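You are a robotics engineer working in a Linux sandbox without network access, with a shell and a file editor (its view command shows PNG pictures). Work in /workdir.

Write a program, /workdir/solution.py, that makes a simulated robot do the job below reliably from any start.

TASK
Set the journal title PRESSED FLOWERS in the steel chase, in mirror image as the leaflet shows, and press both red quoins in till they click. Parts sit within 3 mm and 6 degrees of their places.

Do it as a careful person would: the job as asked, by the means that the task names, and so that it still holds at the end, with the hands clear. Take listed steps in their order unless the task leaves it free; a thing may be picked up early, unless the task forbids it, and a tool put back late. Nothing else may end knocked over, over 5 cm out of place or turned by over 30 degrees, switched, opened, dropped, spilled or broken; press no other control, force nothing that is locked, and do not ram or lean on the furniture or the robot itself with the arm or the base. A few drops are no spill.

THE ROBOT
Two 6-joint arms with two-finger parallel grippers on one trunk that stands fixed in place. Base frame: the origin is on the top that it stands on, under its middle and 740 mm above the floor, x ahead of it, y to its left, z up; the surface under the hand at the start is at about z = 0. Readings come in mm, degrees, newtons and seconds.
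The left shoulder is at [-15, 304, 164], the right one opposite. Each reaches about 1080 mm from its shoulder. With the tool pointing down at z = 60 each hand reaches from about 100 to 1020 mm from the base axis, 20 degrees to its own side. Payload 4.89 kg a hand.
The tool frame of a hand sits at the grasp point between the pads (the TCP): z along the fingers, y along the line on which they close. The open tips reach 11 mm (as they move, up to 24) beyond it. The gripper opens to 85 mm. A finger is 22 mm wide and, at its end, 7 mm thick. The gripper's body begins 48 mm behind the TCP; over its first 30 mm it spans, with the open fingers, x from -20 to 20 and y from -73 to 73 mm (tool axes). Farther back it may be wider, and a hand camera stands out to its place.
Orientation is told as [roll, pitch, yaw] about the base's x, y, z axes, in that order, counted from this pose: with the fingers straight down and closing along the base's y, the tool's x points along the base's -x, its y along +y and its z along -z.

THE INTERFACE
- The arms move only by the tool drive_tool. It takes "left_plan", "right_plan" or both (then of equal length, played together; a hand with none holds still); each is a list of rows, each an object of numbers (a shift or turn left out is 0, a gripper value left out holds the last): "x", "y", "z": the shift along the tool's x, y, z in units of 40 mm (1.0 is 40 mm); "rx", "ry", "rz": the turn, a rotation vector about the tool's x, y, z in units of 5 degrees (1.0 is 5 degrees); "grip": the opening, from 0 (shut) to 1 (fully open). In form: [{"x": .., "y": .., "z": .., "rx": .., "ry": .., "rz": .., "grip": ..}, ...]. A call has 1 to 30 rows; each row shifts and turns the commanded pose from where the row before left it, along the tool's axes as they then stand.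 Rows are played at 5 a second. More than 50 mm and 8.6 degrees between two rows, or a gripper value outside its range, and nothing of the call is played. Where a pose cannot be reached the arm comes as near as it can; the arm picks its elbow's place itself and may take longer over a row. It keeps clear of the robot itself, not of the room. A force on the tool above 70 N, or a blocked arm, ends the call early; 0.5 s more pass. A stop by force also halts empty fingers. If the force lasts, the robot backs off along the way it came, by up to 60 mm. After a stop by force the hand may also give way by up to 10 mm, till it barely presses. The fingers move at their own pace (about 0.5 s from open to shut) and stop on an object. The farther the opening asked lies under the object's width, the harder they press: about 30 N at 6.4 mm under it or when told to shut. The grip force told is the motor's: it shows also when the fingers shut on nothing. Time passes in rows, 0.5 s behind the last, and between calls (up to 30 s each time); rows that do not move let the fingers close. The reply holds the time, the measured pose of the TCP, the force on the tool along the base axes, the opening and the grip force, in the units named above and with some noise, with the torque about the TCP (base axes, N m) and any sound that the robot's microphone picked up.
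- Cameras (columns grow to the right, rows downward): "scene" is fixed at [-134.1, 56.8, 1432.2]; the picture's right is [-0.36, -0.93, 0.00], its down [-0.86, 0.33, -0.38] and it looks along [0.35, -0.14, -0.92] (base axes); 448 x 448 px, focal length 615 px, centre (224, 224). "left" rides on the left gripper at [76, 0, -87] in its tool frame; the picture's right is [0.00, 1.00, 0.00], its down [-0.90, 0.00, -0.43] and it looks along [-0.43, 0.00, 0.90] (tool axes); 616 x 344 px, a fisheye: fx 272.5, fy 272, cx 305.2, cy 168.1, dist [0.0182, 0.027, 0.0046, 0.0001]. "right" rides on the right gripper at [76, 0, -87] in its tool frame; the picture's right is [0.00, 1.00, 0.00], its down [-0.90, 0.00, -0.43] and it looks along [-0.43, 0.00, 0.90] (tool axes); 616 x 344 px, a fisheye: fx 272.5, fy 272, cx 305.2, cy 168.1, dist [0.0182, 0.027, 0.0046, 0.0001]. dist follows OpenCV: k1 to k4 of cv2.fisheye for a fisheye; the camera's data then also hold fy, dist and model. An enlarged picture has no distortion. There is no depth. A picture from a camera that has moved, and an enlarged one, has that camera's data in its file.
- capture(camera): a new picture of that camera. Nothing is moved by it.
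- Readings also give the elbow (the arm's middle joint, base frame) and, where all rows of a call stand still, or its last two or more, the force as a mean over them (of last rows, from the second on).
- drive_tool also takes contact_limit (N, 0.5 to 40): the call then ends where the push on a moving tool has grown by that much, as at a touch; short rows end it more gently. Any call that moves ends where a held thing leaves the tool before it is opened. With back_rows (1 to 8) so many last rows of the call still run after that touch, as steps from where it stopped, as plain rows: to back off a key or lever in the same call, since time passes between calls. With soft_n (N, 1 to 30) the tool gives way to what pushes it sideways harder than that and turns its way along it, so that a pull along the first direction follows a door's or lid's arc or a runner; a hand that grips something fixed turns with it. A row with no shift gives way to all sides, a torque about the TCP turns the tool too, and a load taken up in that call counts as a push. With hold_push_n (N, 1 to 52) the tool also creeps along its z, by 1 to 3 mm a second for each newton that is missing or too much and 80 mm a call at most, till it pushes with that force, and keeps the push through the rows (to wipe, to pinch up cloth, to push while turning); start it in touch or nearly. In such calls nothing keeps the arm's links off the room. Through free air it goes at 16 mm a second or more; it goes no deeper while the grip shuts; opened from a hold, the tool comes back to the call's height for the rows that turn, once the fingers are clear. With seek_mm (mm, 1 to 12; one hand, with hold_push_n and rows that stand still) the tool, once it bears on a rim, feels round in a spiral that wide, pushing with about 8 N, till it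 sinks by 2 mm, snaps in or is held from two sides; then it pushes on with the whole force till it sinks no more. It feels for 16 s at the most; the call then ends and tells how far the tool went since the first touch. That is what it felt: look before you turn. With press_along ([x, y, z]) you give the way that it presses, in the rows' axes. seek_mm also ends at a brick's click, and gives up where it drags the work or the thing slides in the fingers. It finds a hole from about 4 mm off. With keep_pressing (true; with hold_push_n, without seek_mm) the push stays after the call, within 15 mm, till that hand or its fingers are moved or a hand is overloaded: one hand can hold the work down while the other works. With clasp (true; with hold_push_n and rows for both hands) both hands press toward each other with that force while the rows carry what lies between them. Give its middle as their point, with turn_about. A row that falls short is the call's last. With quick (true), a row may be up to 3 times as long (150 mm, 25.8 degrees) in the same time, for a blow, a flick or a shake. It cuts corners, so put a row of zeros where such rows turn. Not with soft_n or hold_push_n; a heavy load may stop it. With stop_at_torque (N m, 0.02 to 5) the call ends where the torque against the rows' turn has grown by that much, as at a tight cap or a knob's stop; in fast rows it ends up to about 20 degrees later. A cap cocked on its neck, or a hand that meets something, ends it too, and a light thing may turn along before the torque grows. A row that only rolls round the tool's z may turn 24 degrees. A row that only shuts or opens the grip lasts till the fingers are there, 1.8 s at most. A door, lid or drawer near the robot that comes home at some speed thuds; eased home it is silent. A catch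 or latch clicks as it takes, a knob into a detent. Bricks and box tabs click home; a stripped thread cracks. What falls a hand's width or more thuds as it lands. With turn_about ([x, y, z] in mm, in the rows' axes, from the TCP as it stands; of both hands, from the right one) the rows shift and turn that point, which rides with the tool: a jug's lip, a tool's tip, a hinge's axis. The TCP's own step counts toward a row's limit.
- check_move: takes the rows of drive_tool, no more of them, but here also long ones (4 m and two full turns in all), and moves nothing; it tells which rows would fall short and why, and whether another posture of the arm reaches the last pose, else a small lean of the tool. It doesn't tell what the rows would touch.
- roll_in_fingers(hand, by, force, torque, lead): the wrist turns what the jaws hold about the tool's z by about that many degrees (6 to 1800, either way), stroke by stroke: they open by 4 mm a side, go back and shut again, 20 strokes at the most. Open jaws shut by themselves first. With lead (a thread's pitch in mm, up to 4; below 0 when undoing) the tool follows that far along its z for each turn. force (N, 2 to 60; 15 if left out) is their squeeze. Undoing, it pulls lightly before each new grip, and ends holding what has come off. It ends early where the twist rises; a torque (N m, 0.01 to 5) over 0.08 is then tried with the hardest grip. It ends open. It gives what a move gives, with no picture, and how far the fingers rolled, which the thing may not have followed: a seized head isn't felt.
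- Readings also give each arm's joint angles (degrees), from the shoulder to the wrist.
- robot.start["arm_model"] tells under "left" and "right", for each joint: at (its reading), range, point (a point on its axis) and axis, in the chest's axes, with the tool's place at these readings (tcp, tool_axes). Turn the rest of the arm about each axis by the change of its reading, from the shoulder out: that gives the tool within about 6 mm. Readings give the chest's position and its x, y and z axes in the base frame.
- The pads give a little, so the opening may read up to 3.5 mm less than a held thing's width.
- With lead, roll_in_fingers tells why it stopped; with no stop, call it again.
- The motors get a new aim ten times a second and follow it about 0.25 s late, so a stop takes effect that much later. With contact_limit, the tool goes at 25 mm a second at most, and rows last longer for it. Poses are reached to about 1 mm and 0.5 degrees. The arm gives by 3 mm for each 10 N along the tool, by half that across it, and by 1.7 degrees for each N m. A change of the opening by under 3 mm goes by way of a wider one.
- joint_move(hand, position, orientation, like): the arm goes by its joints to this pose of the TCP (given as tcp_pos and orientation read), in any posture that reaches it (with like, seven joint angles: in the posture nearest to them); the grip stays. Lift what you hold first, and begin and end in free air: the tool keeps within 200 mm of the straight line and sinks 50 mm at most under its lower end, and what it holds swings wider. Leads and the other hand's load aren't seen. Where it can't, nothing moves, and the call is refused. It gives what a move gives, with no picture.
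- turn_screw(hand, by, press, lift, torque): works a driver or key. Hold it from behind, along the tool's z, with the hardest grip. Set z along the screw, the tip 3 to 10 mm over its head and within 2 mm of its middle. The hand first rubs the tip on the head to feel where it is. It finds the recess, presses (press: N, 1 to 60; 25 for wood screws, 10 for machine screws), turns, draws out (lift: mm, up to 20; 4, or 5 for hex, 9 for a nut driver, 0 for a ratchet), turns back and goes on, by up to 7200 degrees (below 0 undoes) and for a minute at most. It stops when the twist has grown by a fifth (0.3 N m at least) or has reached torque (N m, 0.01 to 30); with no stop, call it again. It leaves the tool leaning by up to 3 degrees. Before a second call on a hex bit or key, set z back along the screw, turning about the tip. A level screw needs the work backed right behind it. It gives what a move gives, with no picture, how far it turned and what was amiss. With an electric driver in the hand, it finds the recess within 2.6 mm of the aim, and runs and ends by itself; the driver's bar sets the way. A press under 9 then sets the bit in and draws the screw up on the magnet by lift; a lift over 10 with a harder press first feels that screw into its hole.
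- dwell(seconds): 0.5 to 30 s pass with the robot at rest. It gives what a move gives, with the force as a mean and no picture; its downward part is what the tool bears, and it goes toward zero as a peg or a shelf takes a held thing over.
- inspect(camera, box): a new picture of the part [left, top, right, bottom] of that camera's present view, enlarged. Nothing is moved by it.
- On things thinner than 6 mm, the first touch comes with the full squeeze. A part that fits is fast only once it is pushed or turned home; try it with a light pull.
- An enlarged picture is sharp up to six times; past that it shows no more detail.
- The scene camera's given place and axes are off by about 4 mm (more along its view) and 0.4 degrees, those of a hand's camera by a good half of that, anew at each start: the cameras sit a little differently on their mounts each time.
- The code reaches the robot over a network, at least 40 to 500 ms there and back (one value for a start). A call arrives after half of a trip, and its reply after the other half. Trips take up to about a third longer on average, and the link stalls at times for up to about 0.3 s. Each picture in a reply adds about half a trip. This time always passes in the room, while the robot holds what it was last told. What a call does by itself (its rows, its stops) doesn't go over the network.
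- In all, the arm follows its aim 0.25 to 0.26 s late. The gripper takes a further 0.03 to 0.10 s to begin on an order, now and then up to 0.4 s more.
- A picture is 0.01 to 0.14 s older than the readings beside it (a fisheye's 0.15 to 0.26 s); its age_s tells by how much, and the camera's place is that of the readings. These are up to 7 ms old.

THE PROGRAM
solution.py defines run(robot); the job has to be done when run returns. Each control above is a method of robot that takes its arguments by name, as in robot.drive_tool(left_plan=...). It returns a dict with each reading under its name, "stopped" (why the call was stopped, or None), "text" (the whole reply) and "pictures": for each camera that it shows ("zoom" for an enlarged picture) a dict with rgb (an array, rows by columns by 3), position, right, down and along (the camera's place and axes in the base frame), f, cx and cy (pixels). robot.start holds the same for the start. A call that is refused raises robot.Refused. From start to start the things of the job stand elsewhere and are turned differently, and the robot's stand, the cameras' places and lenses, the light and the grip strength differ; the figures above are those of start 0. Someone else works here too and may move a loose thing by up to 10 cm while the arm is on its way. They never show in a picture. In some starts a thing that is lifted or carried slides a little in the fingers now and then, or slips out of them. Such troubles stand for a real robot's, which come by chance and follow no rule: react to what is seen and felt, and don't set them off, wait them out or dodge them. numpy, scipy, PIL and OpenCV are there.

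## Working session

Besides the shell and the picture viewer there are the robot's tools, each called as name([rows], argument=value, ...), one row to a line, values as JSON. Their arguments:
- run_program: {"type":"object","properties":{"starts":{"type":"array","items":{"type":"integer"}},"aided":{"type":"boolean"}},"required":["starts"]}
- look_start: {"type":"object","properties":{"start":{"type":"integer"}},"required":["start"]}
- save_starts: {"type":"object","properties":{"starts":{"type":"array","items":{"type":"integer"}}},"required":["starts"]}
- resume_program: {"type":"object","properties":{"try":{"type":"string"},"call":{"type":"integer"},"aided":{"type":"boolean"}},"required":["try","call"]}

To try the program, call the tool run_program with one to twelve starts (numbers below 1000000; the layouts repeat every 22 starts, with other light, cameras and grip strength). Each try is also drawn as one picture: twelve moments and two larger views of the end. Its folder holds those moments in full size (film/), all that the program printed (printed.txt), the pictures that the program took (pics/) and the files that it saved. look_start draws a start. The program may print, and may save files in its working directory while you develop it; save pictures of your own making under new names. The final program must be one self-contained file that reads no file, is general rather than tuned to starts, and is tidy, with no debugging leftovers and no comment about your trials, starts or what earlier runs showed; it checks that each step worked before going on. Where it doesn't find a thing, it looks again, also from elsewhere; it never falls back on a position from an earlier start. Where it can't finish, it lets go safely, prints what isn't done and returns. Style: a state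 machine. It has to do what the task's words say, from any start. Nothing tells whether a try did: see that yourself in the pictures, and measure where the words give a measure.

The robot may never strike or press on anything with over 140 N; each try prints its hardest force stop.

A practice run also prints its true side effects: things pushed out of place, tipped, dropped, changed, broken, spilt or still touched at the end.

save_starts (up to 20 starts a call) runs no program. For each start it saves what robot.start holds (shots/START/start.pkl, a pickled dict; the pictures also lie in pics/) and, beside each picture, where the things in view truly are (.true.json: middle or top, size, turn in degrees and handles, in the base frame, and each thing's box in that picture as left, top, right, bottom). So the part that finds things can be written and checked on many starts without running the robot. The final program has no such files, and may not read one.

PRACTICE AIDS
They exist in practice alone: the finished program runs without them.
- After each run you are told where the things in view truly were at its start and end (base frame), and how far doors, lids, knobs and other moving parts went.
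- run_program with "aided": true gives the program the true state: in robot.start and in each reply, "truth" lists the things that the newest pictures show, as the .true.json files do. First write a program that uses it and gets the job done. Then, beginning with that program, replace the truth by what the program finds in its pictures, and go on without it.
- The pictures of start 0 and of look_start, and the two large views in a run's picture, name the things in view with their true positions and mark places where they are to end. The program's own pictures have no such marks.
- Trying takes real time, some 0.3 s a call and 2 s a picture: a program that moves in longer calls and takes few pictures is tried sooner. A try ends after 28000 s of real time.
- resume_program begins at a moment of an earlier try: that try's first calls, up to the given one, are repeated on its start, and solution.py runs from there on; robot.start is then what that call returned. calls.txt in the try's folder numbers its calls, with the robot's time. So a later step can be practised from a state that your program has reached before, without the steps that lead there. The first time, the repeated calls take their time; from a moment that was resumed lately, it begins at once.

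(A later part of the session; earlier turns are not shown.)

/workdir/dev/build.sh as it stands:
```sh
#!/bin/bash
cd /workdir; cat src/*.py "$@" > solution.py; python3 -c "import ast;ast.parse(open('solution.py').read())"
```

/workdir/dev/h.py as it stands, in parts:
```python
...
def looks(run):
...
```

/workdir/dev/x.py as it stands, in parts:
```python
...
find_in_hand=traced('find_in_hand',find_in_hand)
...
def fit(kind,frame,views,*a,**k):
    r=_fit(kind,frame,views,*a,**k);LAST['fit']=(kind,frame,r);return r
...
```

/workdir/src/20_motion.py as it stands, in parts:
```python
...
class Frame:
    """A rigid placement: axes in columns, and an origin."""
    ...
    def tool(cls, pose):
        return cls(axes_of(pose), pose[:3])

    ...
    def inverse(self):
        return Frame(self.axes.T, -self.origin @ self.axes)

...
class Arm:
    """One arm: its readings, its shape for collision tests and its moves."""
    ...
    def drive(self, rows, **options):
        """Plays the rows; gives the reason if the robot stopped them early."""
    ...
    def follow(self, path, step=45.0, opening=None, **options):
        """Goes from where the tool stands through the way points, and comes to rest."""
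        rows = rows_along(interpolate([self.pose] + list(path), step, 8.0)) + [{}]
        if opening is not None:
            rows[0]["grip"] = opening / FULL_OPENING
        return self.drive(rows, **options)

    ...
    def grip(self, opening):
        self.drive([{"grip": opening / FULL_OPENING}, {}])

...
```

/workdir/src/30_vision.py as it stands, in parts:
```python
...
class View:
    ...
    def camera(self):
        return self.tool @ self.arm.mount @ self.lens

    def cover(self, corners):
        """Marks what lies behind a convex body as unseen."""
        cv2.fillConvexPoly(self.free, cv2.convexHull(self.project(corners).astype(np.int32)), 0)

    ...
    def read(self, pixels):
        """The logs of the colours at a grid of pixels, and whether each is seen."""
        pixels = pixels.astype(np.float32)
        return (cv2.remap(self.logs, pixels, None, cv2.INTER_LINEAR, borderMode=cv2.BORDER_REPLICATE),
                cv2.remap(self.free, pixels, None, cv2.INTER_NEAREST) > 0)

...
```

run_program(starts=[7,0])

```text
start 7: the program ran to its end; ended at 1357 s after 761 calls; force stops 0; side effects: none; picture: runs/014_start7/film.png
truly, at the start (base frame, mm): steel chase middle [300.0, 10.0, 7.0], turned -90.0 degrees; letter p block middle [211.0, 53.0, 12.0], turned -101.0 degrees; letter r block middle [500.0, -300.0, 12.0], turned 14.0 degrees; letter e block middle [277.0, 261.0, 18.0], turned -144.0 degrees; letter s block middle [55.0, -235.0, 12.0], turned 110.0 degrees; letter s block middle [283.0, -400.0, 12.0], turned -7.0 degrees; letter e block middle [399.0, 69.0, 12.0], turned 134.0 degrees; letter d block middle [384.0, -82.0, 12.0], turned -179.0 degrees; wide spacer block middle [209.0, 116.0, 10.0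], turned -155.0 degrees; letter f block middle [130.0, 259.0, 12.0], turned -41.0 degrees; letter l block middle [109.0, 167.0, 12.0], turned -4.0 degrees; letter o block middle [121.0, 111.0, 12.0], turned -7.0 degrees; letter w block middle [400.0, -11.0, 12.0], turned 77.0 degrees; letter e block middle [440.0, 35.0, 12.0], turned 164.0 degrees; letter r block middle [365.0, 377.0, 12.0], turned -172.0 degrees; letter s block middle [183.0, -45.0, 12.0], turned -121.0 degrees
truly, at the end (base frame, mm): steel chase middle [300.0, 10.0, 7.0], turned -90.0 degrees; letter p block middle [325.0, -58.0, 16.0], turned -90.0 degrees; letter r block middle [275.0, 33.0, 16.0], turned -90.0 degrees; letter e block middle [325.0, -23.0, 16.0], turned -90.0 degrees; letter s block middle [326.0, 9.0, 16.0], turned -90.0 degrees; letter s block middle [275.0, 51.0, 16.0], turned -90.0 degrees; letter e block middle [325.0, 26.0, 16.0], turned -90.0 degrees; letter d block middle [325.0, 43.0, 16.0], turned -90.0 degrees; wide spacer block middle [326.0, 62.0, 14.0], turned -90.0 degrees; letter f block middle [275.0, -58.0, 16.0], turned -90.0 degrees; letter l block middle [276.0, -43.0, 16.0], turned -90.0 degrees; letter o block middle [275.0, -26.0, 16.0], turned -90.0 degrees; letter w block middle [275.0, -4.0, 16.0], turned -90.0 degrees; letter e block middle [275.0, 16.0, 16.0], turned -90.0 degrees; letter r block middle [325.0, -40.0, 16.0], turned -90.0 degrees; letter s block middle [325.0, -7.0, 16.0], turned -90.0 degrees
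41.3] F [0.9, -0.1, 0.5] op 24.0 []
[15] #683 1027s close_up off [-0.21 -0.38 -1.8 ] F[0.1 0.9 0.5]
[15] #685 1030s release 
[15] #687 1030s verify narrow spacer s0.29 d[0.71 0.   0.03] -0.00
[15] #688 1030s choose 
[15] #688 1035s search 
[15] #691 1035s choose narrow spacer [274.03  67.5   23.  ] s0.59 right [ 0.  0. 88.] op36.0
[15] #691 1042s approach 
[15] #694 1048s search 
[15] #697 1048s choose narrow spacer [273.75  67.94  14.  ] s0.82 right [ 0.  0. 90.] op36.0
[15] #697 1055s approach narrow spacer [274.52  68.48  19.25] s0.44 right [-0. 24. 90.] op36.0 via [170.   140.     6.25] cpu40
[15] #700 1087s approach 
[15] #703 1092s search 
[15] #706 1092s choose narrow spacer [273.98  68.02  23.  ] s0.73 right [ 0.  0. 90.] op36.0
[15] #706 1100s approach narrow spacer [274.34  68.64  19.25] s0.45 right [ 0. 24. 90.] op36.0 via [170.   140.     6.25] cpu45
[15] #709 1132s approach narrow spacer [274.57  67.69  23.  ] s0.47 right [ 0.  0. 90.] op36.0
[15] #712 1136s approach narrow spacer [274.38  68.28  19.25] s0.46 right [ 0. 24. 90.] op36.0 via [170.   140.     6.25] cpu48
[15] #715 1169s approach narrow spacer [274.39  67.76  23.  ] s0.46 right [ 0.  0. 90.] op36.0
[15] #718 1174s approach narrow spacer [274.25  68.63  19.25] s0.45 right [ 0. 24. 90.] op36.0 via [170.   140.     6.25] cpu47
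[15] #721 1206s approach narrow spacer [274.4   67.99  23.  ] s0.47 right [ 0.  0. 90.] op36.0
[15] #724 1211s approach narrow spacer [274.38  68.32  19.25] s0.44 right [ 0. 24. 90.] op36.0 via [170.   140.     6.25] cpu45
[15] #727 1243s approach 
[15] #730 1250s search 
[15] #734 1250s choose narrow spacer [273.91  67.77  14.  ] s0.75 right [ 0.  0. 89.] op36.0
[15] #734 1257s approach narrow spacer [274.23  68.08  19.25] s0.46 right [ 0. 24. 90.] op36.0 via [170.   140.     6.25] cpu45
[15] #737 1289s approach narrow spacer [274.52  67.1   14.  ] s0.52 right [ 0.  0. 90.] op36.0
[15] #740 1293s approach 
[15] #743 1299s search 
[15] #746 1299s choose narrow spacer [274.85  67.98  14.  ] s0.74 right [ 0.  0. 89.] op36.0
[15] #746 1306s approach 
[15] #749 1312s search 
[15] #752 1312s choose narrow spacer [274.78  68.02  14.  ] s0.75 right [ 0.  0. 90.] op36.0
[15] #752 1319s approach narrow spacer [274.14  68.15  19.25] s0.45 right [ 0. 24. 90.] op36.0 via [170.   140.     6.25] cpu42
[15] #755 1352s approach narrow spacer [274.3   67.76  23.  ] s0.46 right [ 0.  0. 90.] op36.0
Not done: too many attempts to reach the part
END filled 15 pressed 0 real 2413s

start 0: the program ran to its end; ended at 1239 s after 858 calls; force stops 0; side effects: none; picture: runs/014_start0/film.png
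truly, at the start (base frame, mm): steel chase middle [295.0, -50.0, 7.0], turned 80.0 degrees; letter p block middle [137.0, -2.0, 12.0], turned -50.0 degrees; letter r block middle [264.0, -349.0, 18.0], turned 176.0 degrees; letter e block middle [385.0, 88.0, 12.0], turned -105.0 degrees; letter s block middle [168.0, -106.0, 12.0], turned -3.0 degrees; letter s block middle [127.0, -304.0, 12.0], turned 174.0 degrees; letter e block middle [400.0, -4.0, 12.0], turned 38.0 degrees; letter d block middle [138.0, -55.0, 12.0], turned 43.0 degrees; wide spacer block middle [432.0, -118.0, 10.0], turned -111.0 degrees; letter f block middle [256.0, 85.0, 12.0], turned -56.0 degrees; letter l block middle [88.0, 104.0, 12.0], turned -46.0 degrees; letter o block middle [470.0, 209.0, 12.0], turned 178.0 degrees; letter w block middle [439.0, -263.0, 12.0], turned 173.0 degrees; letter e block middle [261.0, 166.0, 18.0], turned -168.0 degrees; letter r block middle [394.0, 43.0, 12.0], turned -168.0 degrees; letter s block middle [426.0, -166.0, 12.0], turned 52.0 degrees
truly, at the end (base frame, mm): steel chase middle [295.0, -50.0, 7.0], turned 80.0 degrees; letter p block middle [282.0, 22.0, 16.0], turned 80.0 degrees; letter r block middle [316.0, -77.0, 16.0], turned 80.0 degrees; letter e block middle [318.0, -60.0, 16.0], turned 80.0 degrees; letter s block middle [273.0, -29.0, 16.0], turned 80.0 degrees; letter s block middle [313.0, -94.0, 16.0], turned 80.0 degrees; letter e block middle [268.0, -61.0, 16.0], turned 80.0 degrees; letter d block middle [265.0, -78.0, 16.0], turned 80.0 degrees; wide spacer block middle [262.0, -97.0, 14.0], turned -100.0 degrees; letter f block middle [332.0, 14.0, 16.0], turned 80.0 degrees; letter l block middle [329.0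, -1.0, 16.0], turned 80.0 degrees; letter o block middle [326.0, -18.0, 16.0], turned 80.0 degrees; letter w block middle [322.0, -40.0, 16.0], turned 80.0 degrees; letter e block middle [277.0, -13.0, 16.0], turned 80.0 degrees; letter r block middle [279.0, 4.0, 16.0], turned 80.0 degrees; letter s block middle [271.0, -45.0, 16.0], turned 80.0 degrees
] #771 1118s approach S [ 149.38 -140.57   11.5 ] s0.93 right [  0.   0. 180.] op36.0
[14] #774 1126s pick 
      held s0.97 d[ 1.1   0.44 -0.99] rot[-0.   -0.16 -0.06]
[14] #778 1130s carry 
[14] #781 1130s aim chase s0.78 d[ 0.25 -0.32  0.  ] -0.02
      #788 stopped in row 4 (right hand): the force on the tool changed by as much as  pos [311.8, -100.2, 40.0] F [-0.2, -0.8, 0.2] op 24.0 []
[14] #782 1140s lower off [-3.    0.27  0.78] F[-0.82  0.06  0.2 ]
[14] #788 1144s close_up off [1.44 0.43 1.88] F[-3.04 -0.63 -0.3 ]
[14] #790 1147s release 
[14] #792 1147s verify S s0.96 d[0.46 0.18 0.  ] -0.19
[15] #793 1147s choose narrow spacer [ 273.01 -259.99   10.  ] s0.93 right [  0.   0. 113.] op36.0
[15] #793 1150s approach narrow spacer [ 275.56 -261.86   16.  ] s0.80 right [  0.   0. 113.] op36.0
[15] #796 1158s pick 
      held s0.69 d[-2.24  0.06  2.72] rot[ 0.    0.38 -0.19]
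[15] #800 1160s carry 
[15] #803 1160s aim chase s0.85 d[0.02 0.09 0.  ] 0.07
[15] #804 1172s lower off [-2.6  -0.26 -2.57] F[-0.99  1.05  1.8 ]
[15] #810 1175s close_up off [ 1.54 -0.15 -2.37] F[ 0.03 -0.2   0.  ]
[15] #812 1178s release 
[15] #814 1178s verify narrow spacer s0.73 d[-0.76 -0.51  0.  ] 0.41
[16] #815 1178s choose quoin [ 451.53 -423.5    10.9 ] s0.93 right [ 0.  0. 83.] op36.0
[16] #815 1182s approach quoin [ 451.33 -423.13   10.9 ] s0.77 right [ 0.  0. 83.] op36.0
[16] #818 1191s pick 
      held s0.66 d[-2.6  -0.17  3.46] rot[-0.    0.86 -0.04]
[16] #823 1194s carry 
[16] #826 1194s aim chase s0.88 d[ 0.02 -0.3   0.  ] -0.17
      #833 stopped in row 7 (right hand): the force on the tool changed by as much as  pos [257.7, -120.9, 43.3] F [1.2, 1.4, 0.3] op 24.0 []
[16] #827 1206s lower off [ 0.58 -0.23 -0.63] F[ 1.59 -0.94  0.3 ]
[16] #833 1208s release 
[16] #835 1208s verify quoin s0.43 d[-0.39  0.15  0.  ] 2.45
[17] #836 1208s choose quoin [ 474.33 -319.02   10.9 ] s0.86 right [ 0.  0. 34.] op36.0
[17] #836 1212s approach quoin [ 473.87 -318.73   10.9 ] s0.79 right [ 0.  0. 34.] op36.0
[17] #839 1221s pick 
      held s0.66 d[-2.85  0.63  3.56] rot[0.   0.85 0.02]
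[17] #844 1224s carry 
[17] #848 1224s aim chase s0.83 d[0.04 0.26 0.  ] 0.15
      #855 stopped in row 10 (right hand): the force on the tool changed by as much as pos [306.5, -129.0, 42.4] F [0.0, 1.2, 0.6] op 23.8 []
[17] #849 1236s lower off [ 1.36  0.51 -1.32] F[1.18 0.2  0.6 ]
[17] #855 1239s release 
[17] #857 1239s verify quoin s0.61 d[0.22 0.18 0.  ] -0.33
END filled 18 pressed 0 real 2160s
```

```bash
cd /workdir && for r in 014_start7 014_start0; do echo == $r; grep -v -E 'release|stopped in' runs/$r/printed.txt | grep -E 'held|verify|lower|close_up|via|search|examine|put_down|lose|divert|calibrate' | awk '/\[15\] #69/{exit} {print}' | sed -E 's/#[0-9]+ [0-9]+s //; s/ +/ /g; s/F\[.*//' | tr '\n' '|' | sed -E 's/\| held/\nheld/g'; echo; done
```

```text
== 014_start7
[0] calibrate [299.91 9.54 0. ] -89.92 bloc quoi wide narr quoi S R E F E S D W S L R T B E P O cpu14
held s0.98 d[ 0.1 0.66 -1.02] rot[ 0. -0.38 0.12]|[0] lower off [-4.02 0.46 38.45] 
held s0.98 d[-0.02 -0.39 0.01] rot[ 0. -0.04 -0.01]|[0] lower off [-2.86 0.18 0.95] |[0] close_up off [-1.96 0.58 1.35] |[0] verify F s0.49 d[ 0.13 -0.55 0. ] -0.71
held s0.97 d[ 1.29 -0.05 -0.72] rot[-0. 0.51 0.21]|[0] lower off [-1.68 0.34 0.58] |[0] close_up off [0.02 0.23 1.78] |[0] verify P s0.95 d[-0.59 0.36 0. ] 0.55
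held s0.98 d[-0.06 1.05 -0.59] rot[-0. -0.4 0.06]|[1] lower off [-2.05 -0.22 0.42] |[1] close_up off [ 0.05 -0.53 1.42] |[1] verify R s0.97 d[-0.1 -0.3 0. ] 0.13
held s0.98 d[ 0.39 -0.45 -0.67] rot[-0. -0.53 0.02]|[2] lower off [-0.46 0.26 39.61] 
held s0.98 d[ 0.22 -0.02 0.01] rot[-0. 0.07 -0.04]|[2] lower off [-2.14 -0.3 0.8 ] |[2] close_up off [0.56 0.09 1. ] |[2] verify E s0.94 d[-0.11 -0.29 0. ] 0.10
held s0.97 d[ 0.76 0.52 -1.46] rot[ 0. -0.26 -0.03]|[3] lower off [-3.17 -0.38 39.38] 
held s0.97 d[-0.24 -0.29 -0.02] rot[ 0. -0.08 -0.03]|[3] lower off [-1.75 -0.5 38.5 ] 
held s0.97 d[ 0.56 0.27 -0.28] rot[-0. -0.03 -0.11]|[3] lower off [-2.01 0.24 0.89] |[3] close_up off [-0.21 0.63 1.69] |[3] verify S s0.96 d[-0.79 0.57 0. ] -0.09
held s0.97 d[ 0.79 -0.22 -0.7 ] rot[-0. -0.35 -0.22]|[4] lower off [-1.53 0.03 0.72] |[4] close_up off [ 0.07 -0.27 1.42] |[4] verify S s0.96 d[-0.34 0.42 0. ] 0.02
held s0.98 d[ 0.99 0.29 -1.32] rot[-0. -0.54 -0.04]|[5] lower off [-3.26 0.08 37.97] 
held s0.98 d[0.16 0.02 0.29] rot[ 0. -0.16 -0.06]|[5] lower off [-2.62 -0.34 0.8 ] |[5] close_up off [ 1.18 -0.05 2. ] |[5] verify E s0.94 d[-0.87 0.19 0. ] 0.05|[6] examine |[6] examine 
held s0.98 d[-0.06 0.14 0.14] rot[-0. -0.47 -0.83]|[6] lower off [-2.06 0.19 -0.32] |[6] close_up off [0.34 0.08 1.28] |[6] verify D s0.98 d[-0.85 -0.11 0. ] 1.13
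held s0.87 d[-1.26 0.89 2.38] rot[-0. -0.5 -0.61]|[7] divert 
held s0.82 d[ 0.16 -0.53 -0.71] rot[-0. -0.8 -0.42]|[7] put_down 
held s0.85 d[-0.64 0.49 1.95] rot[ 0. -0.51 0.43]|[7] lower off [-1.7 0.07 -2.02] |[7] close_up off [-0. 0.17 -1.12] |[7] verify wide spacer s0.53 d[0.41 0.53 0. ] -0.18|[8] choose F [129.22 258.53 11.5 ] s0.94 right [ -0. -12. 49.] op27.5 via [170. 140. 11.5]|[8] approach F [129.68 259.22 11.5 ] s0.88 right [ -0. -12. 49.] op27.5 via [170. 140. 11.5]
held s0.98 d[ 0.49 -0.06 -1.06] rot[ 0. -0.05 0.13]|[8] put_down 
held s0.97 d[ 0.03 -1.09 -0.67] rot[-0. -0.22 -0.01]|[8] lower off [-2.41 -1.59 37.55] 
held s0.97 d[-0.35 0.54 -0.3 ] rot[-0. -0.02 0.06]|[8] lower off [-2.7 -0.1 0.85] |[8] close_up off [ 0.2 -0.4 2.15] |[8] verify F s0.97 d[ 0.3 -0.36 0. ] -0.04
held s0.98 d[-0.89 -1.07 -0.92] rot[ 0. -0.52 0.18]|[9] lower off [-2.22 -0.89 0.76] |[9] close_up off [-2.92 -0.89 2.16] |[9] verify L s0.18 d[-0.29 1.28 0. ] 2.47
held s0.98 d[ 0.45 0.1 -0.7 ] rot[ 0. -0.72 0.42]|[9] lower off [-2.32 0. 38.25] 
held s0.98 d[-0.19 -0.59 -0.01] rot[-0. 0.1 0.03]|[9] lower off [-2.87 0.18 0.87] |[9] close_up off [ 0.83 -0.02 1.47] |[9] verify L s0.94 d[0.37 0.54 0. ] -0.20
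held s0.98 d[-0.5 -0.36 -0.38] rot[-0. -0.12 -0.04]|[10] lower off [-2.02 0.1 37.47] 
held s0.98 d[ 0.07 -0.26 -0.38] rot[0. 0.02 0.2 ]|[10] lower off [-3.4 0.14 0.76] |[10] close_up off [-3.3 0.04 1.66] |[10] verify L s0.15 d[-0.05 1.54 0. ] 1.32
held s0.98 d[ 0.45 -0.85 -0.83] rot[-0. -0.14 -0.05]|[10] lower off [-2.09 -0.2 0.73] |[10] close_up off [-1.99 -0.4 0.63] |[10] verify O s0.97 d[-1.83 -0.12 0. ] -0.27
held s0.98 d[ 0.89 0.19 -0.86] rot[0. 0.25 0. ]|[11] lower off [-2.29 -0.2 0.85] |[11] close_up off [1.11 0.11 1.75] |[11] verify W s0.98 d[-0.62 0.13 0. ] 0.01
held s0.98 d[ 0.29 0.49 -0.71] rot[-0. -0.37 0.03]|[12] lower off [-1.48 -0.59 38.64] 
held s0.98 d[ 0.17 -0.23 0.15] rot[-0. 0.06 -0.06]|[12] lower off [-3.49 -0.37 0.78] |[12] close_up off [ 0.81 -0.67 2.68] |[12] verify E s0.95 d[-0.86 -0.28 0. ] -0.16
held s0.99 d[-1.37 0.03 -0.28] rot[ 0. -0.36 -0.04]|[13] lower off [-2. -0.09 0.45] |[13] close_up off [0.2 0.61 1.25] |[13] verify R s0.98 d[-0.2 0.36 0. ] -0.12|[14] choose S [ 283.19 -399.61 11.5 ] s0.95 right [-0. 12. -7.] op36.0 via [ 350. -360. 11.5]|[14] approach S [ 283.19 -399.87 11.5 ] s0.88 right [-0. 12. -7.] op36.0 via [ 350. -360. 11.5]
held s0.97 d[ 0.31 -0.49 -0.52] rot[ 0. -0.36 0.16]|[14] put_down 
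held s0.97 d[-0.84 -0.51 -0.91] rot[ 0. -0.9 0.4]|[14] lower off [-3.25 0.35 0.43] |[14] close_up off [1.95 0.24 1.33] |[14] verify S s0.97 d[-0.2 -0.13 0. ] 0.03
held s0.89 d[-1.96 -0.58 2.58] rot[-0. -0.17 -0.05]|[15] lower off [-2.31 -0.27 -2.7 ] |[15] close_up off [-0.21 -0.38 -1.8 ] |[15] verify narrow spacer s0.29 d[0.71 0. 0.03] -0.00|[15] search |
== 014_start0
[0] calibrate [295.28 -50.16 0. ] 80.20 wide quoi W narr quoi E E S O F S T L P R B E S D R cpu16|[0] choose P [137.01 -3.2 11.5 ] s0.96 left [ 0. 12. -50.] op36.0 via [150. 180. 11.5]|[0] approach P [137.06 -2.79 11.5 ] s0.84 left [ 0. 12. -50.] op36.0 via [150. 180. 11.5]
held s0.98 d[-0.3 -0.62 -1.51] rot[ 0. -0.28 0.22]|[0] put_down 
held s0.98 d[ 1.58 0.03 -0.83] rot[-0. -0. -0.1]|[0] lower off [-2.89 0.3 0.84] |[0] close_up off [ 0.43 -0.14 1.54] |[0] verify P s0.97 d[0.82 0.05 0. ] 0.22
held s0.98 d[-0.95 0.52 -0.66] rot[-0. -0.38 -0.02]|[1] lower off [-1.61 -0.95 38.27] 
held s0.98 d[0.34 0.35 0.09] rot[0. 0.11 0.17]|[1] lower off [-2.54 0.39 0.38] |[1] close_up off [ 0.21 -0.25 1.98] |[1] verify R s0.97 d[-0.31 0.23 0. ] -0.09|[2] lose |[2] search 
held s0.98 d[-0.56 0.16 -0.92] rot[-0. -0.43 0.05]|[2] lower off [-1.92 0.11 0.85] |[2] close_up off [-2.15 0.27 1.05] |[2] verify R s0.41 d[ 0.2 -0.09 0. ] -1.05
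held s0.98 d[ 0. 0.82 -1.06] rot[-0. -0.3 -0.78]|[2] lower off [-3.14 0.05 0.88] |[2] close_up off [-0.21 -0.46 1.88] |[2] verify E s0.94 d[-0.24 -0.48 0. ] -0.00
held s0.97 d[-0.48 -0.65 -1.15] rot[ 0. -0.05 -0. ]|[3] lower off [-2.79 -1.01 38.15] 
held s0.97 d[0.31 0.16 0.44] rot[-0. 0.02 -0.04]|[3] lower off [-1.72 -0.04 38.61] 
held s0.97 d[-0.06 0.11 -0.32] rot[-0. 0.02 0.01]|[3] lower off [-2.74 0.46 0.73] |[3] close_up off [0.46 0.71 1.53] |[3] verify S s0.96 d[-0.27 0.69 0. ] -0.23
held s0.97 d[ 1.18 -1.25 -0.93] rot[ 0.01 -0.4 -1.12]|[4] lower off [-3.71 0.12 38.98] 
held s0.97 d[ 0.06 0.45 -0.13] rot[-0. -0.02 0.56]|[4] lower off [-3.29 -1.77 38.81] 
held s0.97 d[-0.06 -0.3 -0.03] rot[0. 0. 0.19]|[4] lower off [-2.6 0.11 0.84] |[4] close_up off [1.14 0.76 2.04] |[4] verify S s0.95 d[-1.11 -0.04 0. ] -0.12
held s0.98 d[ 0.26 0.2 -0.69] rot[ 0. -0.26 0.12]|[5] lower off [-3.04 -0.45 0.77] |[5] close_up off [1.46 0.53 1.67] |[5] verify E s0.95 d[0.5 0.16 0. ] -0.18|[6] choose D [137.3 -55.1 11.5] s0.97 right [ 0. 12. -47.] op31.0 via [ 150. -160. 11.5]|[6] approach D [137.88 -55.79 11.5 ] s0.85 right [ 0. 12. -47.] op31.0 via [ 150. -160. 11.5]
held s0.98 d[ 0.56 -0.36 -0.48] rot[-0.01 -0.33 0.08]|[6] put_down 
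held s0.98 d[-0.21 0.14 -0.43] rot[ 0. -0.49 0.63]|[6] lower off [-2.72 0.59 0.2 ] |[6] close_up off [ 1.56 -0.08 1.1 ] |[6] verify D s0.99 d[0.45 0.11 0. ] 0.21
held s0.68 d[-2.01 0.2 2.85] rot[0.01 2.42 0.15]|[7] lower off [-2.34 0.01 -2.09] |[7] close_up off [ 1.95 -0.16 -1.39] |[7] verify wide spacer s0.61 d[-0.94 -0.23 0. ] 0.44
held s0.97 d[ 0.83 0.86 -0.65] rot[ 0. -0.26 0.04]|[8] lower off [-2.62 -0.71 38.43] 
held s0.97 d[ 0.1 0.11 -0.23] rot[-0. 0.09 -0.04]|[8] lower off [-2.83 -0.04 0.76] |[8] close_up off [ 0.64 -0.14 1.86] |[8] verify F s0.96 d[ 0.64 -0.3 0. ] -0.12
held s0.98 d[ 1.91 0.2 -1.15] rot[-0. -0.56 -0.07]|[9] divert 
held s0.96 d[-0.81 -0.63 -0.07] rot[-0. -0.31 -0.12]|[9] put_down 
held s0.98 d[ 1.41 0.44 -0.45] rot[-0. -0.47 -0.17]|[9] divert 
held s0.97 d[-1.03 -0.67 -0.89] rot[ 0. -0.3 -0.02]|[9] put_down 
held s0.98 d[ 0.97 0.33 -0.89] rot[-0. -0.57 0.01]|[9] divert 
held s0.96 d[-0.62 -0.4 -0.55] rot[ 0. -0.31 -0. ]|[9] put_down 
held s0.98 d[ 1.46 0.65 -0.72] rot[-0. -0.64 -0.29]|[9] divert 
held s0.98 d[-0.81 -0.9 -0.64] rot[-0. -0.13 0.1 ]|[9] put_down 
held s0.98 d[-0.73 -0.18 -1.59] rot[-0. -0.6 0.03]|[9] lower off [-2.41 0.38 1.54] |[9] close_up off [ 0.4 -0.04 2.34] |[9] verify L s0.93 d[-0.01 -0.05 0. ] -0.16
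held s0.97 d[ 1.3 -0.44 -0.74] rot[-0. -0.08 -0.01]|[10] divert 
held s0.97 d[-0.31 -0.35 -0.34] rot[-0. -0.14 -0. ]|[10] put_down 
held s0.97 d[ 1.17 -0.15 -0.76] rot[0. 0. 0.08]|[10] divert 
held s0.97 d[-0.37 0.24 -0.53] rot[-0. -0.03 0.18]|[10] put_down 
held s0.98 d[-1.04 -0.89 -1.06] rot[-0. -0. -0.6]|[10] lower off [-2.08 0.82 38.26] 
held s0.98 d[0.63 0.4 0.26] rot[0. 0.04 0.08]|[10] lower off [-3.06 1.58 38. ] 
held s0.98 d[-0.09 -0.08 -0.33] rot[0. 0.06 0.11]|[10] lower off [-2.14 1.82 37.63] 
held s0.98 d[-0.2 -0.07 -0.37] rot[ 0. -0.04 0.06]|[10] lower off [-1.93 -0.43 37.39] 
held s0.98 d[ 0.11 -0.22 0.6 ] rot[0. 0.04 0.12]|[10] lower off [-1.85 1.14 38.39] 
held s0.98 d[-0.01 0.52 -0.07] rot[-0. -0.02 0.09]|[10] lower off [-2.37 0.59 0.86] |[10] close_up off [0.33 0.24 1.66] |[10] verify O s0.93 d[-0.33 0.67 0. ] -0.21
held s0.98 d[-0.04 -1.33 -0.91] rot[ 0. 0.4 -0.27]|[11] lower off [-3.27 0.32 1.12] |[11] close_up off [ 0.68 -0.21 2.62] |[11] verify W s0.97 d[-0.31 0.06 0. ] 0.04
held s0.98 d[ 1.55 0.92 -1.11] rot[-0. -0.37 -0.12]|[12] divert 
held s0.98 d[-0.53 -1.29 -0.13] rot[-0. -0.02 0.05]|[12] put_down 
held s0.98 d[ 0.51 0.76 -1.32] rot[-0. -0.39 -0.44]|[12] lower off [-2.6 -0.25 38.2 ] 
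held s0.98 d[ 0.12 -0.33 0.32] rot[-0. -0.03 -0.03]|[12] lower off [-1.87 -1.18 37.87] 
held s0.98 d[ 0.33 -0.27 -0.23] rot[ 0. 0.08 -0.02]|[12] lower off [-2.55 0.04 1.22] |[12] close_up off [0.06 0.19 0.92] |[12] verify E s0.94 d[0.76 0.62 0. ] -0.20|[13] choose R [ 263.63 -349.09 17.5 ] s0.97 right [ 0. 12. 85.] op30.0 via [ 170. -200. 11.5]|[13] approach R [ 264.01 -348.74 17.5 ] s0.96 right [-0. 12. 86.] op30.0 via [ 170. -200. 11.5]
held s0.98 d[ 0.49 0.51 -0.88] rot[0.01 0.47 0.54]|[13] put_down 
held s0.98 d[-0.73 -0.79 -1.22] rot[ 0. -0.12 -0.52]|[13] lower off [-2.43 0.22 0.93] |[13] close_up off [0.57 0.44 1.63] |[13] verify R s0.97 d[-0.45 0.08 0. ] 0.03|[14] choose S [ 126.45 -305. 11.5 ] s0.95 right [ 0. 24. 84.] op28.0 via [ 150. -140. 11.5]|[14] approach S [ 126.95 -304.06 11.5 ] s0.91 right [-0. 24. 84.] op28.0 via [ 150. -140. 11.5]
held s0.97 d[ 0.51 0.9 -0.93] rot[ 0. -0.33 0.15]|[14] put_down 
held s0.97 d[ 1.1 0.44 -0.99] rot[-0. -0.16 -0.06]|[14] lower off [-3. 0.27 0.78] |[14] close_up off [1.44 0.43 1.88] |[14] verify S s0.96 d[0.46 0.18 0. ] -0.19
held s0.69 d[-2.24 0.06 2.72] rot[ 0. 0.38 -0.19]|[15] lower off [-2.6 -0.26 -2.57] |[15] close_up off [ 1.54 -0.15 -2.37] |[15] verify narrow spacer s0.73 d[-0.76 -0.51 0. ] 0.41
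held s0.66 d[-2.6 -0.17 3.46] rot[-0. 0.86 -0.04]|[16] lower off [ 0.58 -0.23 -0.63] |[16] verify quoin s0.43 d[-0.39 0.15 0. ] 2.45
held s0.66 d[-2.85 0.63 3.56] rot[0. 0.85 0.02]|[17] lower off [ 1.36 0.51 -1.32] |[17] verify quoin s0.61 d[0.22 0.18 0. ] -0.33|
```

View /workdir/runs/014_start0/film.png

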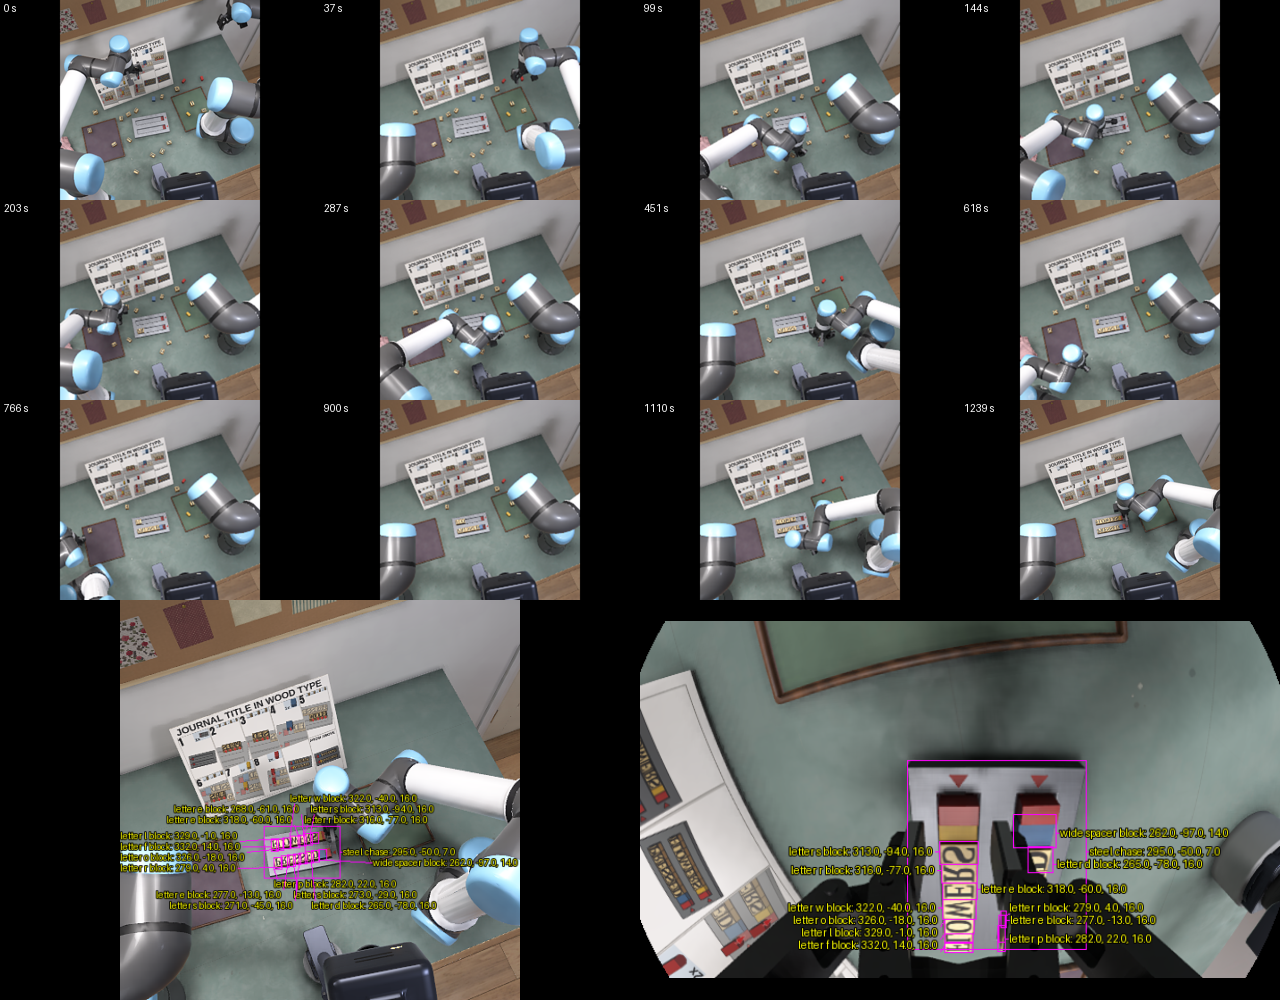

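```bash
cd /workdir && sed -n 95,112p runs/014_start0/calls.txt | cut -c1-260; grep -n -B8 -A3 '\[2\].*lose' runs/014_start0/printed.txt | cut -c1-200; grep -A12 '\[10\].*lower off \[-2.08' runs/014_start0/printed.txt | cut -c1-200
```

```text
95 145.3 s drive_tool
96 147.5 s drive_tool
97 148.8 s drive_tool
98 150.4 s drive_tool
99 150.6 s inspect
100 151.3 s check_move
101 154.0 s drive_tool
102 154.2 s inspect
103 156.5 s drive_tool
104 159.3 s drive_tool
105 160.6 s drive_tool
106 162.1 s drive_tool
107 162.3 s check_move
108 166.5 s drive_tool
109 166.7 s inspect
110 167.1 s inspect
111 168.4 s drive_tool
112 169.5 s drive_tool
34-      #126 stopped in row 7 (left hand): the force on the tool changed by as much as w pos [277.6, -2.1, 39.8] F [0.1, 0.0, 0.9] op 23.9 []
35-[1] #120 189s lower off [-2.54  0.39  0.38] F[ 0.02 -0.1   0.9 ]
36-[1] #126 193s close_up off [ 0.21 -0.25  1.98] F[-1.23  0.09 -0.6 ]
37-[1] #128 196s release 
38-[1] #130 196s verify R s0.97 d[-0.31  0.23  0.  ] -0.09
39-[2] #131 196s choose E [385.23  86.69  11.5 ] s0.93 left [   0.    0. -105.] op36.0
40-[2] #131 199s approach E [385.02  87.    11.5 ] s0.92 left [   0.    0. -105.] op36.0
41-[2] #134 208s pick 
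42:[2] #140 210s lose 
43-[2] #141 213s search 
44-[2] #144 213s choose E [260.52 165.13  17.5 ] s0.97 left [ 0.  0. 12.] op36.0
45-[2] #144 218s approach E [260.89 165.44  17.5 ] s0.86 left [ 0.  0. 12.] op36.0
46-[2] #147 228s pick 
47-      held s0.98 d[-0.56  0.16 -0.92] rot[-0.   -0.43  0.05]
48-[2] #153 232s carry 
49-[2] #156 232s aim chase s0.91 d[0.14 0.18 0.  ] -0.03
50-      #163 stopped in row 5 (left hand): the force on the tool changed by as much as w pos [275.1, -19.7, 40.1] F [-0.4, 0.4, 0.8] op 24.2 []
51-[2] #157 243s lower off [-1.92  0.11  0.85] F[0.33 0.46 0.8 ]
52-      #165 stopped in row 3 (left hand): the force on the tool changed by as much as w pos [274.9, -19.9, 40.3] F [0.6, 0.4, 0.5] op 24.2 []
53:[2] #163 245s close_up off [-2.15  0.27  1.05] F[ 0.5  -0.52  0.5 ]
54-[2] #165 248s release 
55-[2] #167 248s verify R s0.41 d[ 0.2  -0.09  0.  ] -1.05
56-[2] #168 248s choose E [275.54 -16.39  15.5 ] s0.79 left [   0.    0. -100.] op36.0
57-[2] #168 251s approach E [275.56 -16.13  15.5 ] s0.80 left [   0.    0. -100.] op36.0
58-[2] #171 262s pick 
59-      held s0.98 d[ 0.    0.82 -1.06] rot[-0.   -0.3  -0.78]
60-[2] #178 263s carry 
61-[2] #181 263s aim chase s0.88 d[-0.2  -0.14  0.  ] 0.03
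62-      #188 stopped in row 6 (left hand): the force on the tool changed by as much as w pos [275.0, -20.9, 40.0] F [-0.1, 0.3, 0.8] op 24.2 []
63-[2] #182 274s lower off [-3.14  0.05  0.88] F[0.28 0.15 0.8 ]
64:[2] #188 278s close_up off [-0.21 -0.46  1.88] F[-0.12  0.69  0.4 ]
65-[2] #190 281s release 
66-[2] #192 281s verify E s0.94 d[-0.24 -0.48  0.  ] -0.00
67-[3] #193 281s choose S [ 167.39 -105.92   11.5 ] s0.96 left [   0.    0. -183.] op36.0
[10] #568 835s lower off [-2.08  0.82 38.26] F[-0.17  0.38  0.7 ]
      held s0.98 d[0.63 0.4  0.26] rot[0.   0.04 0.08]
[10] #574 837s carry 
[10] #577 837s aim chase s0.87 d[ 0.38 -0.18  0.  ] 0.05
      #583 stopped in row 15 (left hand): the force on the tool changed by as much as  pos [326.1, -25.7, 47.9] F [-0.3, 1.1, -0.2] op 23.8 []
[10] #578 847s lower off [-3.06  1.58 38.  ] F[-0.08 -0.72  0.1 ]
      held s0.98 d[-0.09 -0.08 -0.33] rot[0.   0.06 0.11]
[10] #584 848s carry 
[10] #587 848s aim chase s0.85 d[-0.1  -0.07  0.  ] -0.05
      #591 stopped in row 14 (left hand): the force on the tool changed by as much as  pos [326.7, -23.3, 48.5] F [0.3, 1.1, 0.8] op 23.8 []
[10] #588 856s lower off [-2.14  1.82 37.63] F[-0.34 -0.36  0.8 ]
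      held s0.98 d[-0.2  -0.07 -0.37] rot[ 0.   -0.04  0.06]
[10] #592 857s carry 
```

```bash
cd /workdir && cat > dev/exp1.py <<'EOF'

np.set_printoptions(precision=2,suppress=True,linewidth=200)
def run(robot):
    a=Arm(robot,'left');
    def go(tag,rows,**k):
        p=a.pose.copy();F=Frame.tool(p)
        want=sum(np.array([r.get('x',0),r.get('y',0),r.get('z',0)]) for r in rows)*40
        a.drive(rows,**k);got=F.inverse()(a.pose[:3])
        print(tag,'want',want,'err',got-want,'drot',a.pose[3:]-p[3:],'tot',F0.inverse()(a.pose[:3]))
    a.follow([np.array([300,0,90,0,0,-100.])]);F0=Frame.tool(a.pose)
    print(a.text[:1500])
    for i in range(4): go('still',[{},{}])
    for i in range(3):
        go('down30',[{'z':30/40/12}]*12+[{}]);go('up30',[{'z':-30/40/3}]*3+[{}])
    for i in range(3):
        go('down30c',[{'z':30/40/12}]*12+[{}],contact_limit=7);go('up30',[{'z':-30/40/3}]*3+[{}])
    for i in range(4): go('y+.5',[{'y':.5/40},{}])
    for i in range(4): go('y-.5',[{'y':-.5/40},{}])
    for i in range(4): go('z+2',[{'z':2/40},{}])
    for i in range(3): go('still',[{},{},{},{}])
EOF
dev/build.sh dev/exp1.py
```

```text
(no output)
```

run_program(starts=[0], aided=true)

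```text
start 0: the program ran to its end; ended at 55 s after 32 calls; force stops 0; side effects: none; picture: runs/015_start0/film.png
truly, at the start (base frame, mm): steel chase middle [295.0, -50.0, 7.0], turned 80.0 degrees; letter p block middle [137.0, -2.0, 12.0], turned -50.0 degrees; letter r block middle [264.0, -349.0, 18.0], turned 176.0 degrees; letter e block middle [385.0, 88.0, 12.0], turned -105.0 degrees; letter s block middle [168.0, -106.0, 12.0], turned -3.0 degrees; letter s block middle [127.0, -304.0, 12.0], turned 174.0 degrees; letter e block middle [400.0, -4.0, 12.0], turned 38.0 degrees; letter d block middle [138.0, -55.0, 12.0], turned 43.0 degrees; wide spacer block middle [432.0, -118.0, 10.0], turned -111.0 degrees; letter f block middle [256.0, 85.0, 12.0], turned -56.0 degrees; letter l block middle [88.0, 104.0, 12.0], turned -46.0 degrees; letter o block middle [470.0, 209.0, 12.0], turned 178.0 degrees; letter w block middle [439.0, -263.0, 12.0], turned 173.0 degrees; letter e block middle [261.0, 166.0, 18.0], turned -168.0 degrees; letter r block middle [394.0, 43.0, 12.0], turned -168.0 degrees; letter s block middle [426.0, -166.0, 12.0], turned 52.0 degrees
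truly, at the end (base frame, mm): steel chase middle [295.0, -50.0, 7.0], turned 80.0 degrees; letter p block middle [137.0, -2.0, 12.0], turned -50.0 degrees; letter r block middle [264.0, -349.0, 18.0], turned 176.0 degrees; letter e block middle [385.0, 88.0, 12.0], turned -105.0 degrees; letter s block middle [168.0, -106.0, 12.0], turned -3.0 degrees; letter s block middle [127.0, -304.0, 12.0], turned 174.0 degrees; letter e block middle [400.0, -4.0, 12.0], turned 38.0 degrees; letter d block middle [138.0, -55.0, 12.0], turned 43.0 degrees; wide spacer block middle [432.0, -118.0, 10.0], turned -111.0 degrees; letter f block middle [256.0, 85.0, 12.0], turned -56.0 degrees; letter l block middle [88.0, 104.0, 12.0], turned -46.0 degrees; letter o block middle [470.0, 209.0, 12.0], turned 178.0 degrees; letter w block middle [439.0, -263.0, 12.0], turned 173.0 degrees; letter e block middle [261.0, 166.0, 18.0], turned -168.0 degrees; letter r block middle [394.0, 43.0, 12.0], turned -168.0 degrees; letter s block middle [426.0, -166.0, 12.0], turned 52.0 degrees
] err [0. 0. 0.] drot [0.  0.  0.1] tot [ 0.02  0.1  -0.1 ]
still want [0 0 0] err [0. 0. 0.] drot [ 0.   0.  -0.1] tot [ 0.02  0.1  -0.1 ]
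down30 want [ 0.  0. 30.] err [-0.48 -0.95 -0.1 ] drot [0. 0. 0.] tot [-0.46 -0.85 29.8 ]
up30 want [  0.   0. -30.] err [ 0.89 -0.14 -0.4 ] drot [0.  0.  0.1] tot [ 0.43 -0.99 -0.6 ]
down30 want [ 0.  0. 30.] err [ 0.5  -0.01  0.2 ] drot [ 0.   0.  -0.1] tot [ 0.94 -1.   29.6 ]
up30 want [  0.   0. -30.] err [0.31 0.57 0.6 ] drot [0. 0. 0.] tot [ 1.24 -0.43  0.2 ]
down30 want [ 0.  0. 30.] err [-0.61 -0.52  0.4 ] drot [0. 0. 0.] tot [ 0.64 -0.95 30.6 ]
up30 want [  0.   0. -30.] err [0.52 0.64 0.  ] drot [0. 0. 0.] tot [ 1.16 -0.31  0.6 ]
down30c want [ 0.  0. 30.] err [-1.2  -1.02 -0.5 ] drot [0. 0. 0.] tot [-0.04 -1.33 30.1 ]
up30 want [  0.   0. -30.] err [0.34 0.16 0.1 ] drot [0.  0.  0.1] tot [ 0.3  -1.17  0.2 ]
down30c want [ 0.  0. 30.] err [ 0.78 -0.16  0.  ] drot [ 0.   0.  -0.1] tot [ 1.08 -1.33 30.2 ]
up30 want [  0.   0. -30.] err [-0.12  0.45 -0.3 ] drot [0. 0. 0.] tot [ 0.96 -0.88 -0.1 ]
down30c want [ 0.  0. 30.] err [ 0.51 -0.52  0.9 ] drot [0. 0. 0.] tot [ 1.47 -1.4  30.81]
up30 want [  0.   0. -30.] err [-0.79 -0.45 -0.3 ] drot [0.  0.  0.1] tot [ 0.68 -1.85  0.5 ]
y+.5 want [0.  0.5 0. ] err [-0.02  0.52  0.2 ] drot [ 0.   0.  -0.1] tot [ 0.66 -0.83  0.7 ]
y+.5 want [0.  0.5 0. ] err [ 0.  -0.5  0. ] drot [0. 0. 0.] tot [ 0.66 -0.83  0.7 ]
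y+.5 want [0.  0.5 0. ] err [-0.37  0.28  0.1 ] drot [0. 0. 0.] tot [ 0.29 -0.05  0.8 ]
y+.5 want [0.  0.5 0. ] err [0.82 0.67 0.1 ] drot [0. 0. 0.] tot [1.11 1.12 0.9 ]
y-.5 want [ 0.  -0.5  0. ] err [ 0.   0.5 -0.1] drot [0. 0. 0.] tot [1.11 1.12 0.8 ]
y-.5 want [ 0.  -0.5  0. ] err [-0.82 -0.67 -0.9 ] drot [0. 0. 0.] tot [ 0.3  -0.05 -0.1 ]
y-.5 want [ 0.  -0.5  0. ] err [0.  0.5 0. ] drot [0. 0. 0.] tot [ 0.3  -0.05 -0.1 ]
y-.5 want [ 0.  -0.5  0. ] err [ 0.35 -0.38  0.  ] drot [0. 0. 0.] tot [ 0.65 -0.93 -0.1 ]
z+2 want [0. 0. 2.] err [-0.29  0.15  0.7 ] drot [0. 0. 0.] tot [ 0.36 -0.78  2.6 ]
z+2 want [0. 0. 2.] err [ 0.09 -0.02 -0.1 ] drot [0. 0. 0.] tot [ 0.45 -0.8   4.5 ]
z+2 want [0. 0. 2.] err [-0.02 -0.1  -0.6 ] drot [0. 0. 0.] tot [ 0.43 -0.89  5.9 ]
z+2 want [0. 0. 2.] err [-0.04 -0.2   0.1 ] drot [0. 0. 0.] tot [ 0.39 -1.09  8.  ]
still want [0 0 0] err [0. 0. 0.] drot [0. 0. 0.] tot [ 0.39 -1.09  8.  ]
still want [0 0 0] err [0. 0. 0.] drot [0. 0. 0.] tot [ 0.39 -1.09  8.  ]
still want [0 0 0] err [0. 0. 0.] drot [0. 0. 0.] tot [ 0.39 -1.09  8.  ]
```

```bash
cd /workdir && head -40 runs/015_start0/printed.txt | cut -c1-400; cat > dev/t7.py <<'EOF'
exec(open('/workdir/dev/h.py').read())
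V=looks('runs/014_start0')
for v in V:
    if 560<v.n<625 and v.state in('carry','aim'):
        s=''
        if v.state=='carry':
            p=v.job.plan;h=find_in_hand(p.part.kind,v.tool@p.grip.inverse(),v);s=f'in tool {(v.tool.inverse()@h.frame).origin} in cam {(v.camera.inverse()@h.frame).origin}'
        else:
            v.cover(v.tool(v.job.plan.load));c,_=fit('chase',v.job.bench.chase,[v],(4,2,1));s=f'chase {c.origin}'
        print(v.n,v.state,v.arm.name,'tool',v.tool.origin,'lens',v.lens.origin,s)
EOF
python3 dev/t7.py
```

```text
time: 3.5
left_tcp_pos: [301.2, -0.7, 89.9]
left_orientation: [0.0, 0.2, -100.2]
left_ft_force: [-0.9, -0.3, -0.4]
left_moment: [-0.03, 0.02, 0.0]
left_opening: 85.0
left_grip_force: 0.1
left_joint angles: [44.2, 9.0, 0.0, 121.0, 129.9, 90.2, -56.0]
left_elbow: [103.4, 368.9, 580.4]
right_tcp_pos: [530.0, -557.8, 343.4]
right_orientation: [0.0, -0.1, 0.0]
right_ft_force: [0.1, 0.0, 0.3]
right_moment: [-0.02, 0.0, -0.02]
right_opening: 85.0
right_grip_force: 0.0
right_joint angles: [-32.3, -2.9, 0.0, 93.4, 90.5, 90.0, -32.3]
right_elbow: [45.1, -403.6, 589.1]
left joints allow a turn about the tool's z of: [120.0, -230.0]
chest position: [0.1, -0.1, 164.1]
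chest axes: [[1.0, 0.0, 0.0], [0.0, 1.0, 0.0], [0.0, 0.0, 1.0]]
still want [0 0 0] err [ 0.02  0.1  -0.1 ] drot [0.  0.  0.1] tot [ 0.02  0.1  -0.1 ]
still want [0 0 0] err [0. 0. 0.] drot [ 0.   0.  -0.1] tot [ 0.02  0.1  -0.1 ]
still want [0 0 0] err [0. 0. 0.] drot [0.  0.  0.1] tot [ 0.02  0.1  -0.1 ]
still want [0 0 0] err [0. 0. 0.] drot [ 0.   0.  -0.1] tot [ 0.02  0.1  -0.1 ]
down30 want [ 0.  0. 30.] err [-0.48 -0.95 -0.1 ] drot [0. 0. 0.] tot [-0.46 -0.85 29.8 ]
up30 want [  0.   0. -30.] err [ 0.89 -0.14 -0.4 ] drot [0.  0.  0.1] tot [ 0.43 -0.99 -0.6 ]
down30 want [ 0.  0. 30.] err [ 0.5  -0.01  0.2 ] drot [ 0.   0.  -0.1] tot [ 0.94 -1.   29.6 ]
up30 want [  0.   0. -30.] err [0.31 0.57 0.6 ] drot [0. 0. 0.] tot [ 1.24 -0.43  0.2 ]
down30 want [ 0.  0. 30.] err [-0.61 -0.52  0.4 ] drot [0. 0. 0.] tot [ 0.64 -0.95 30.6 ]
up30 want [  0.   0. -30.] err [0.52 0.64 0.  ] drot [0. 0. 0.] tot [ 1.16 -0.31  0.6 ]
down30c want [ 0.  0. 30.] err [-1.2  -1.02 -0.5 ] drot [0. 0. 0.] tot [-0.04 -1.33 30.1 ]
up30 want [  0.   0. -30.] err [0.34 0.16 0.1 ] drot [0.  0.  0.1] tot [ 0.3  -1.17  0.2 ]
down30c want [ 0.  0. 30.] err [ 0.78 -0.16  0.  ] drot [ 0.   0.  -0.1] tot [ 1.08 -1.33 30.2 ]
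up30 want [  0.   0. -30.] err [-0.12  0.45 -0.3 ] drot [0. 0. 0.] tot [ 0.96 -0.88 -0.1 ]
down30c want [ 0.  0. 30.] err [ 0.51 -0.52  0.9 ] drot [0. 0. 0.] tot [ 1.47 -1.4  30.81]
up30 want [  0.   0. -30.] err [-0.79 -0.45 -0.3 ] drot [0.  0.  0.1] tot [ 0.68 -1.85  0.5 ]
y+.5 want [0.  0.5 0. ] err [-0.02  0.52  0.2 ] drot [ 0.   0.  -0.1] tot [ 0.66 -0.83  0.7 ]
y+.5 want [0.  0.5 0. ] err [ 0.  -0.5  0. ] drot [0. 0. 0.] tot [ 0.66 -0.83  0.7 ]
y+.5 want [0.  0.5 0. ] err [-0.37  0.28  0.1 ] drot [0. 0. 0.] tot [ 0.29 -0.05  0.8 ]
y+.5 want [0.  0.5 0. ] err [0.82 0.67 0.1 ] drot [0. 0. 0.] tot [1.11 1.12 0.9 ]
567 carry left tool [327.7 -21.4  79. ] lens [ 74.85  -0.9  -88.  ] in tool [ 1.96 -0.5  23.84] in cam [  0.86  19.31 132.97]
568 aim left tool [327.7 -21.4  79. ] lens [ 74.85  -0.9  -88.  ] chase [294.92 -50.48   0.  ]
577 carry left tool [325.2 -21.6  77.6] lens [ 75.5   -0.33 -87.63] in tool [ 2.59 -0.1  24.1 ] in cam [  0.85  19.3  132.9 ]
578 aim left tool [325.2 -21.6  77.6] lens [ 75.5   -0.33 -87.63] chase [295.16 -50.14   0.  ]
587 carry left tool [326.2 -21.9  77.5] lens [ 75.21  -0.38 -87.9 ] in tool [ 2.5  -0.19 23.76] in cam [  0.9   19.31 132.73]
588 aim left tool [326.2 -21.9  77.5] lens [ 75.21  -0.38 -87.9 ] chase [295.2  -50.23   0.  ]
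595 carry left tool [326.9 -22.1  76.8] lens [ 75.09  -0.46 -88.3 ] in tool [ 2.31 -0.25 23.4 ] in cam [  0.9   19.32 132.79]
596 aim left tool [326.9 -22.1  76.8] lens [ 75.09  -0.46 -88.3 ] chase [295.06 -50.54   0.  ]
602 carry left tool [325.3 -22.6  77.2] lens [ 75.16  -0.68 -87.7 ] in tool [ 2.42 -0.48 24.  ] in cam [  0.9   19.32 132.78]
603 aim left tool [325.3 -22.6  77.2] lens [ 75.16  -0.68 -87.7 ] chase [295.02 -50.39   0.  ]
612 carry left tool [325.8 -21.8  77.7] lens [ 75.22  -0.16 -87.76] in tool [ 2.41  0.04 23.93] in cam [  0.89  19.32 132.82]
613 aim left tool [325.8 -21.8  77.7] lens [ 75.22  -0.16 -87.76] chase [295.36 -50.27   0.  ]
```

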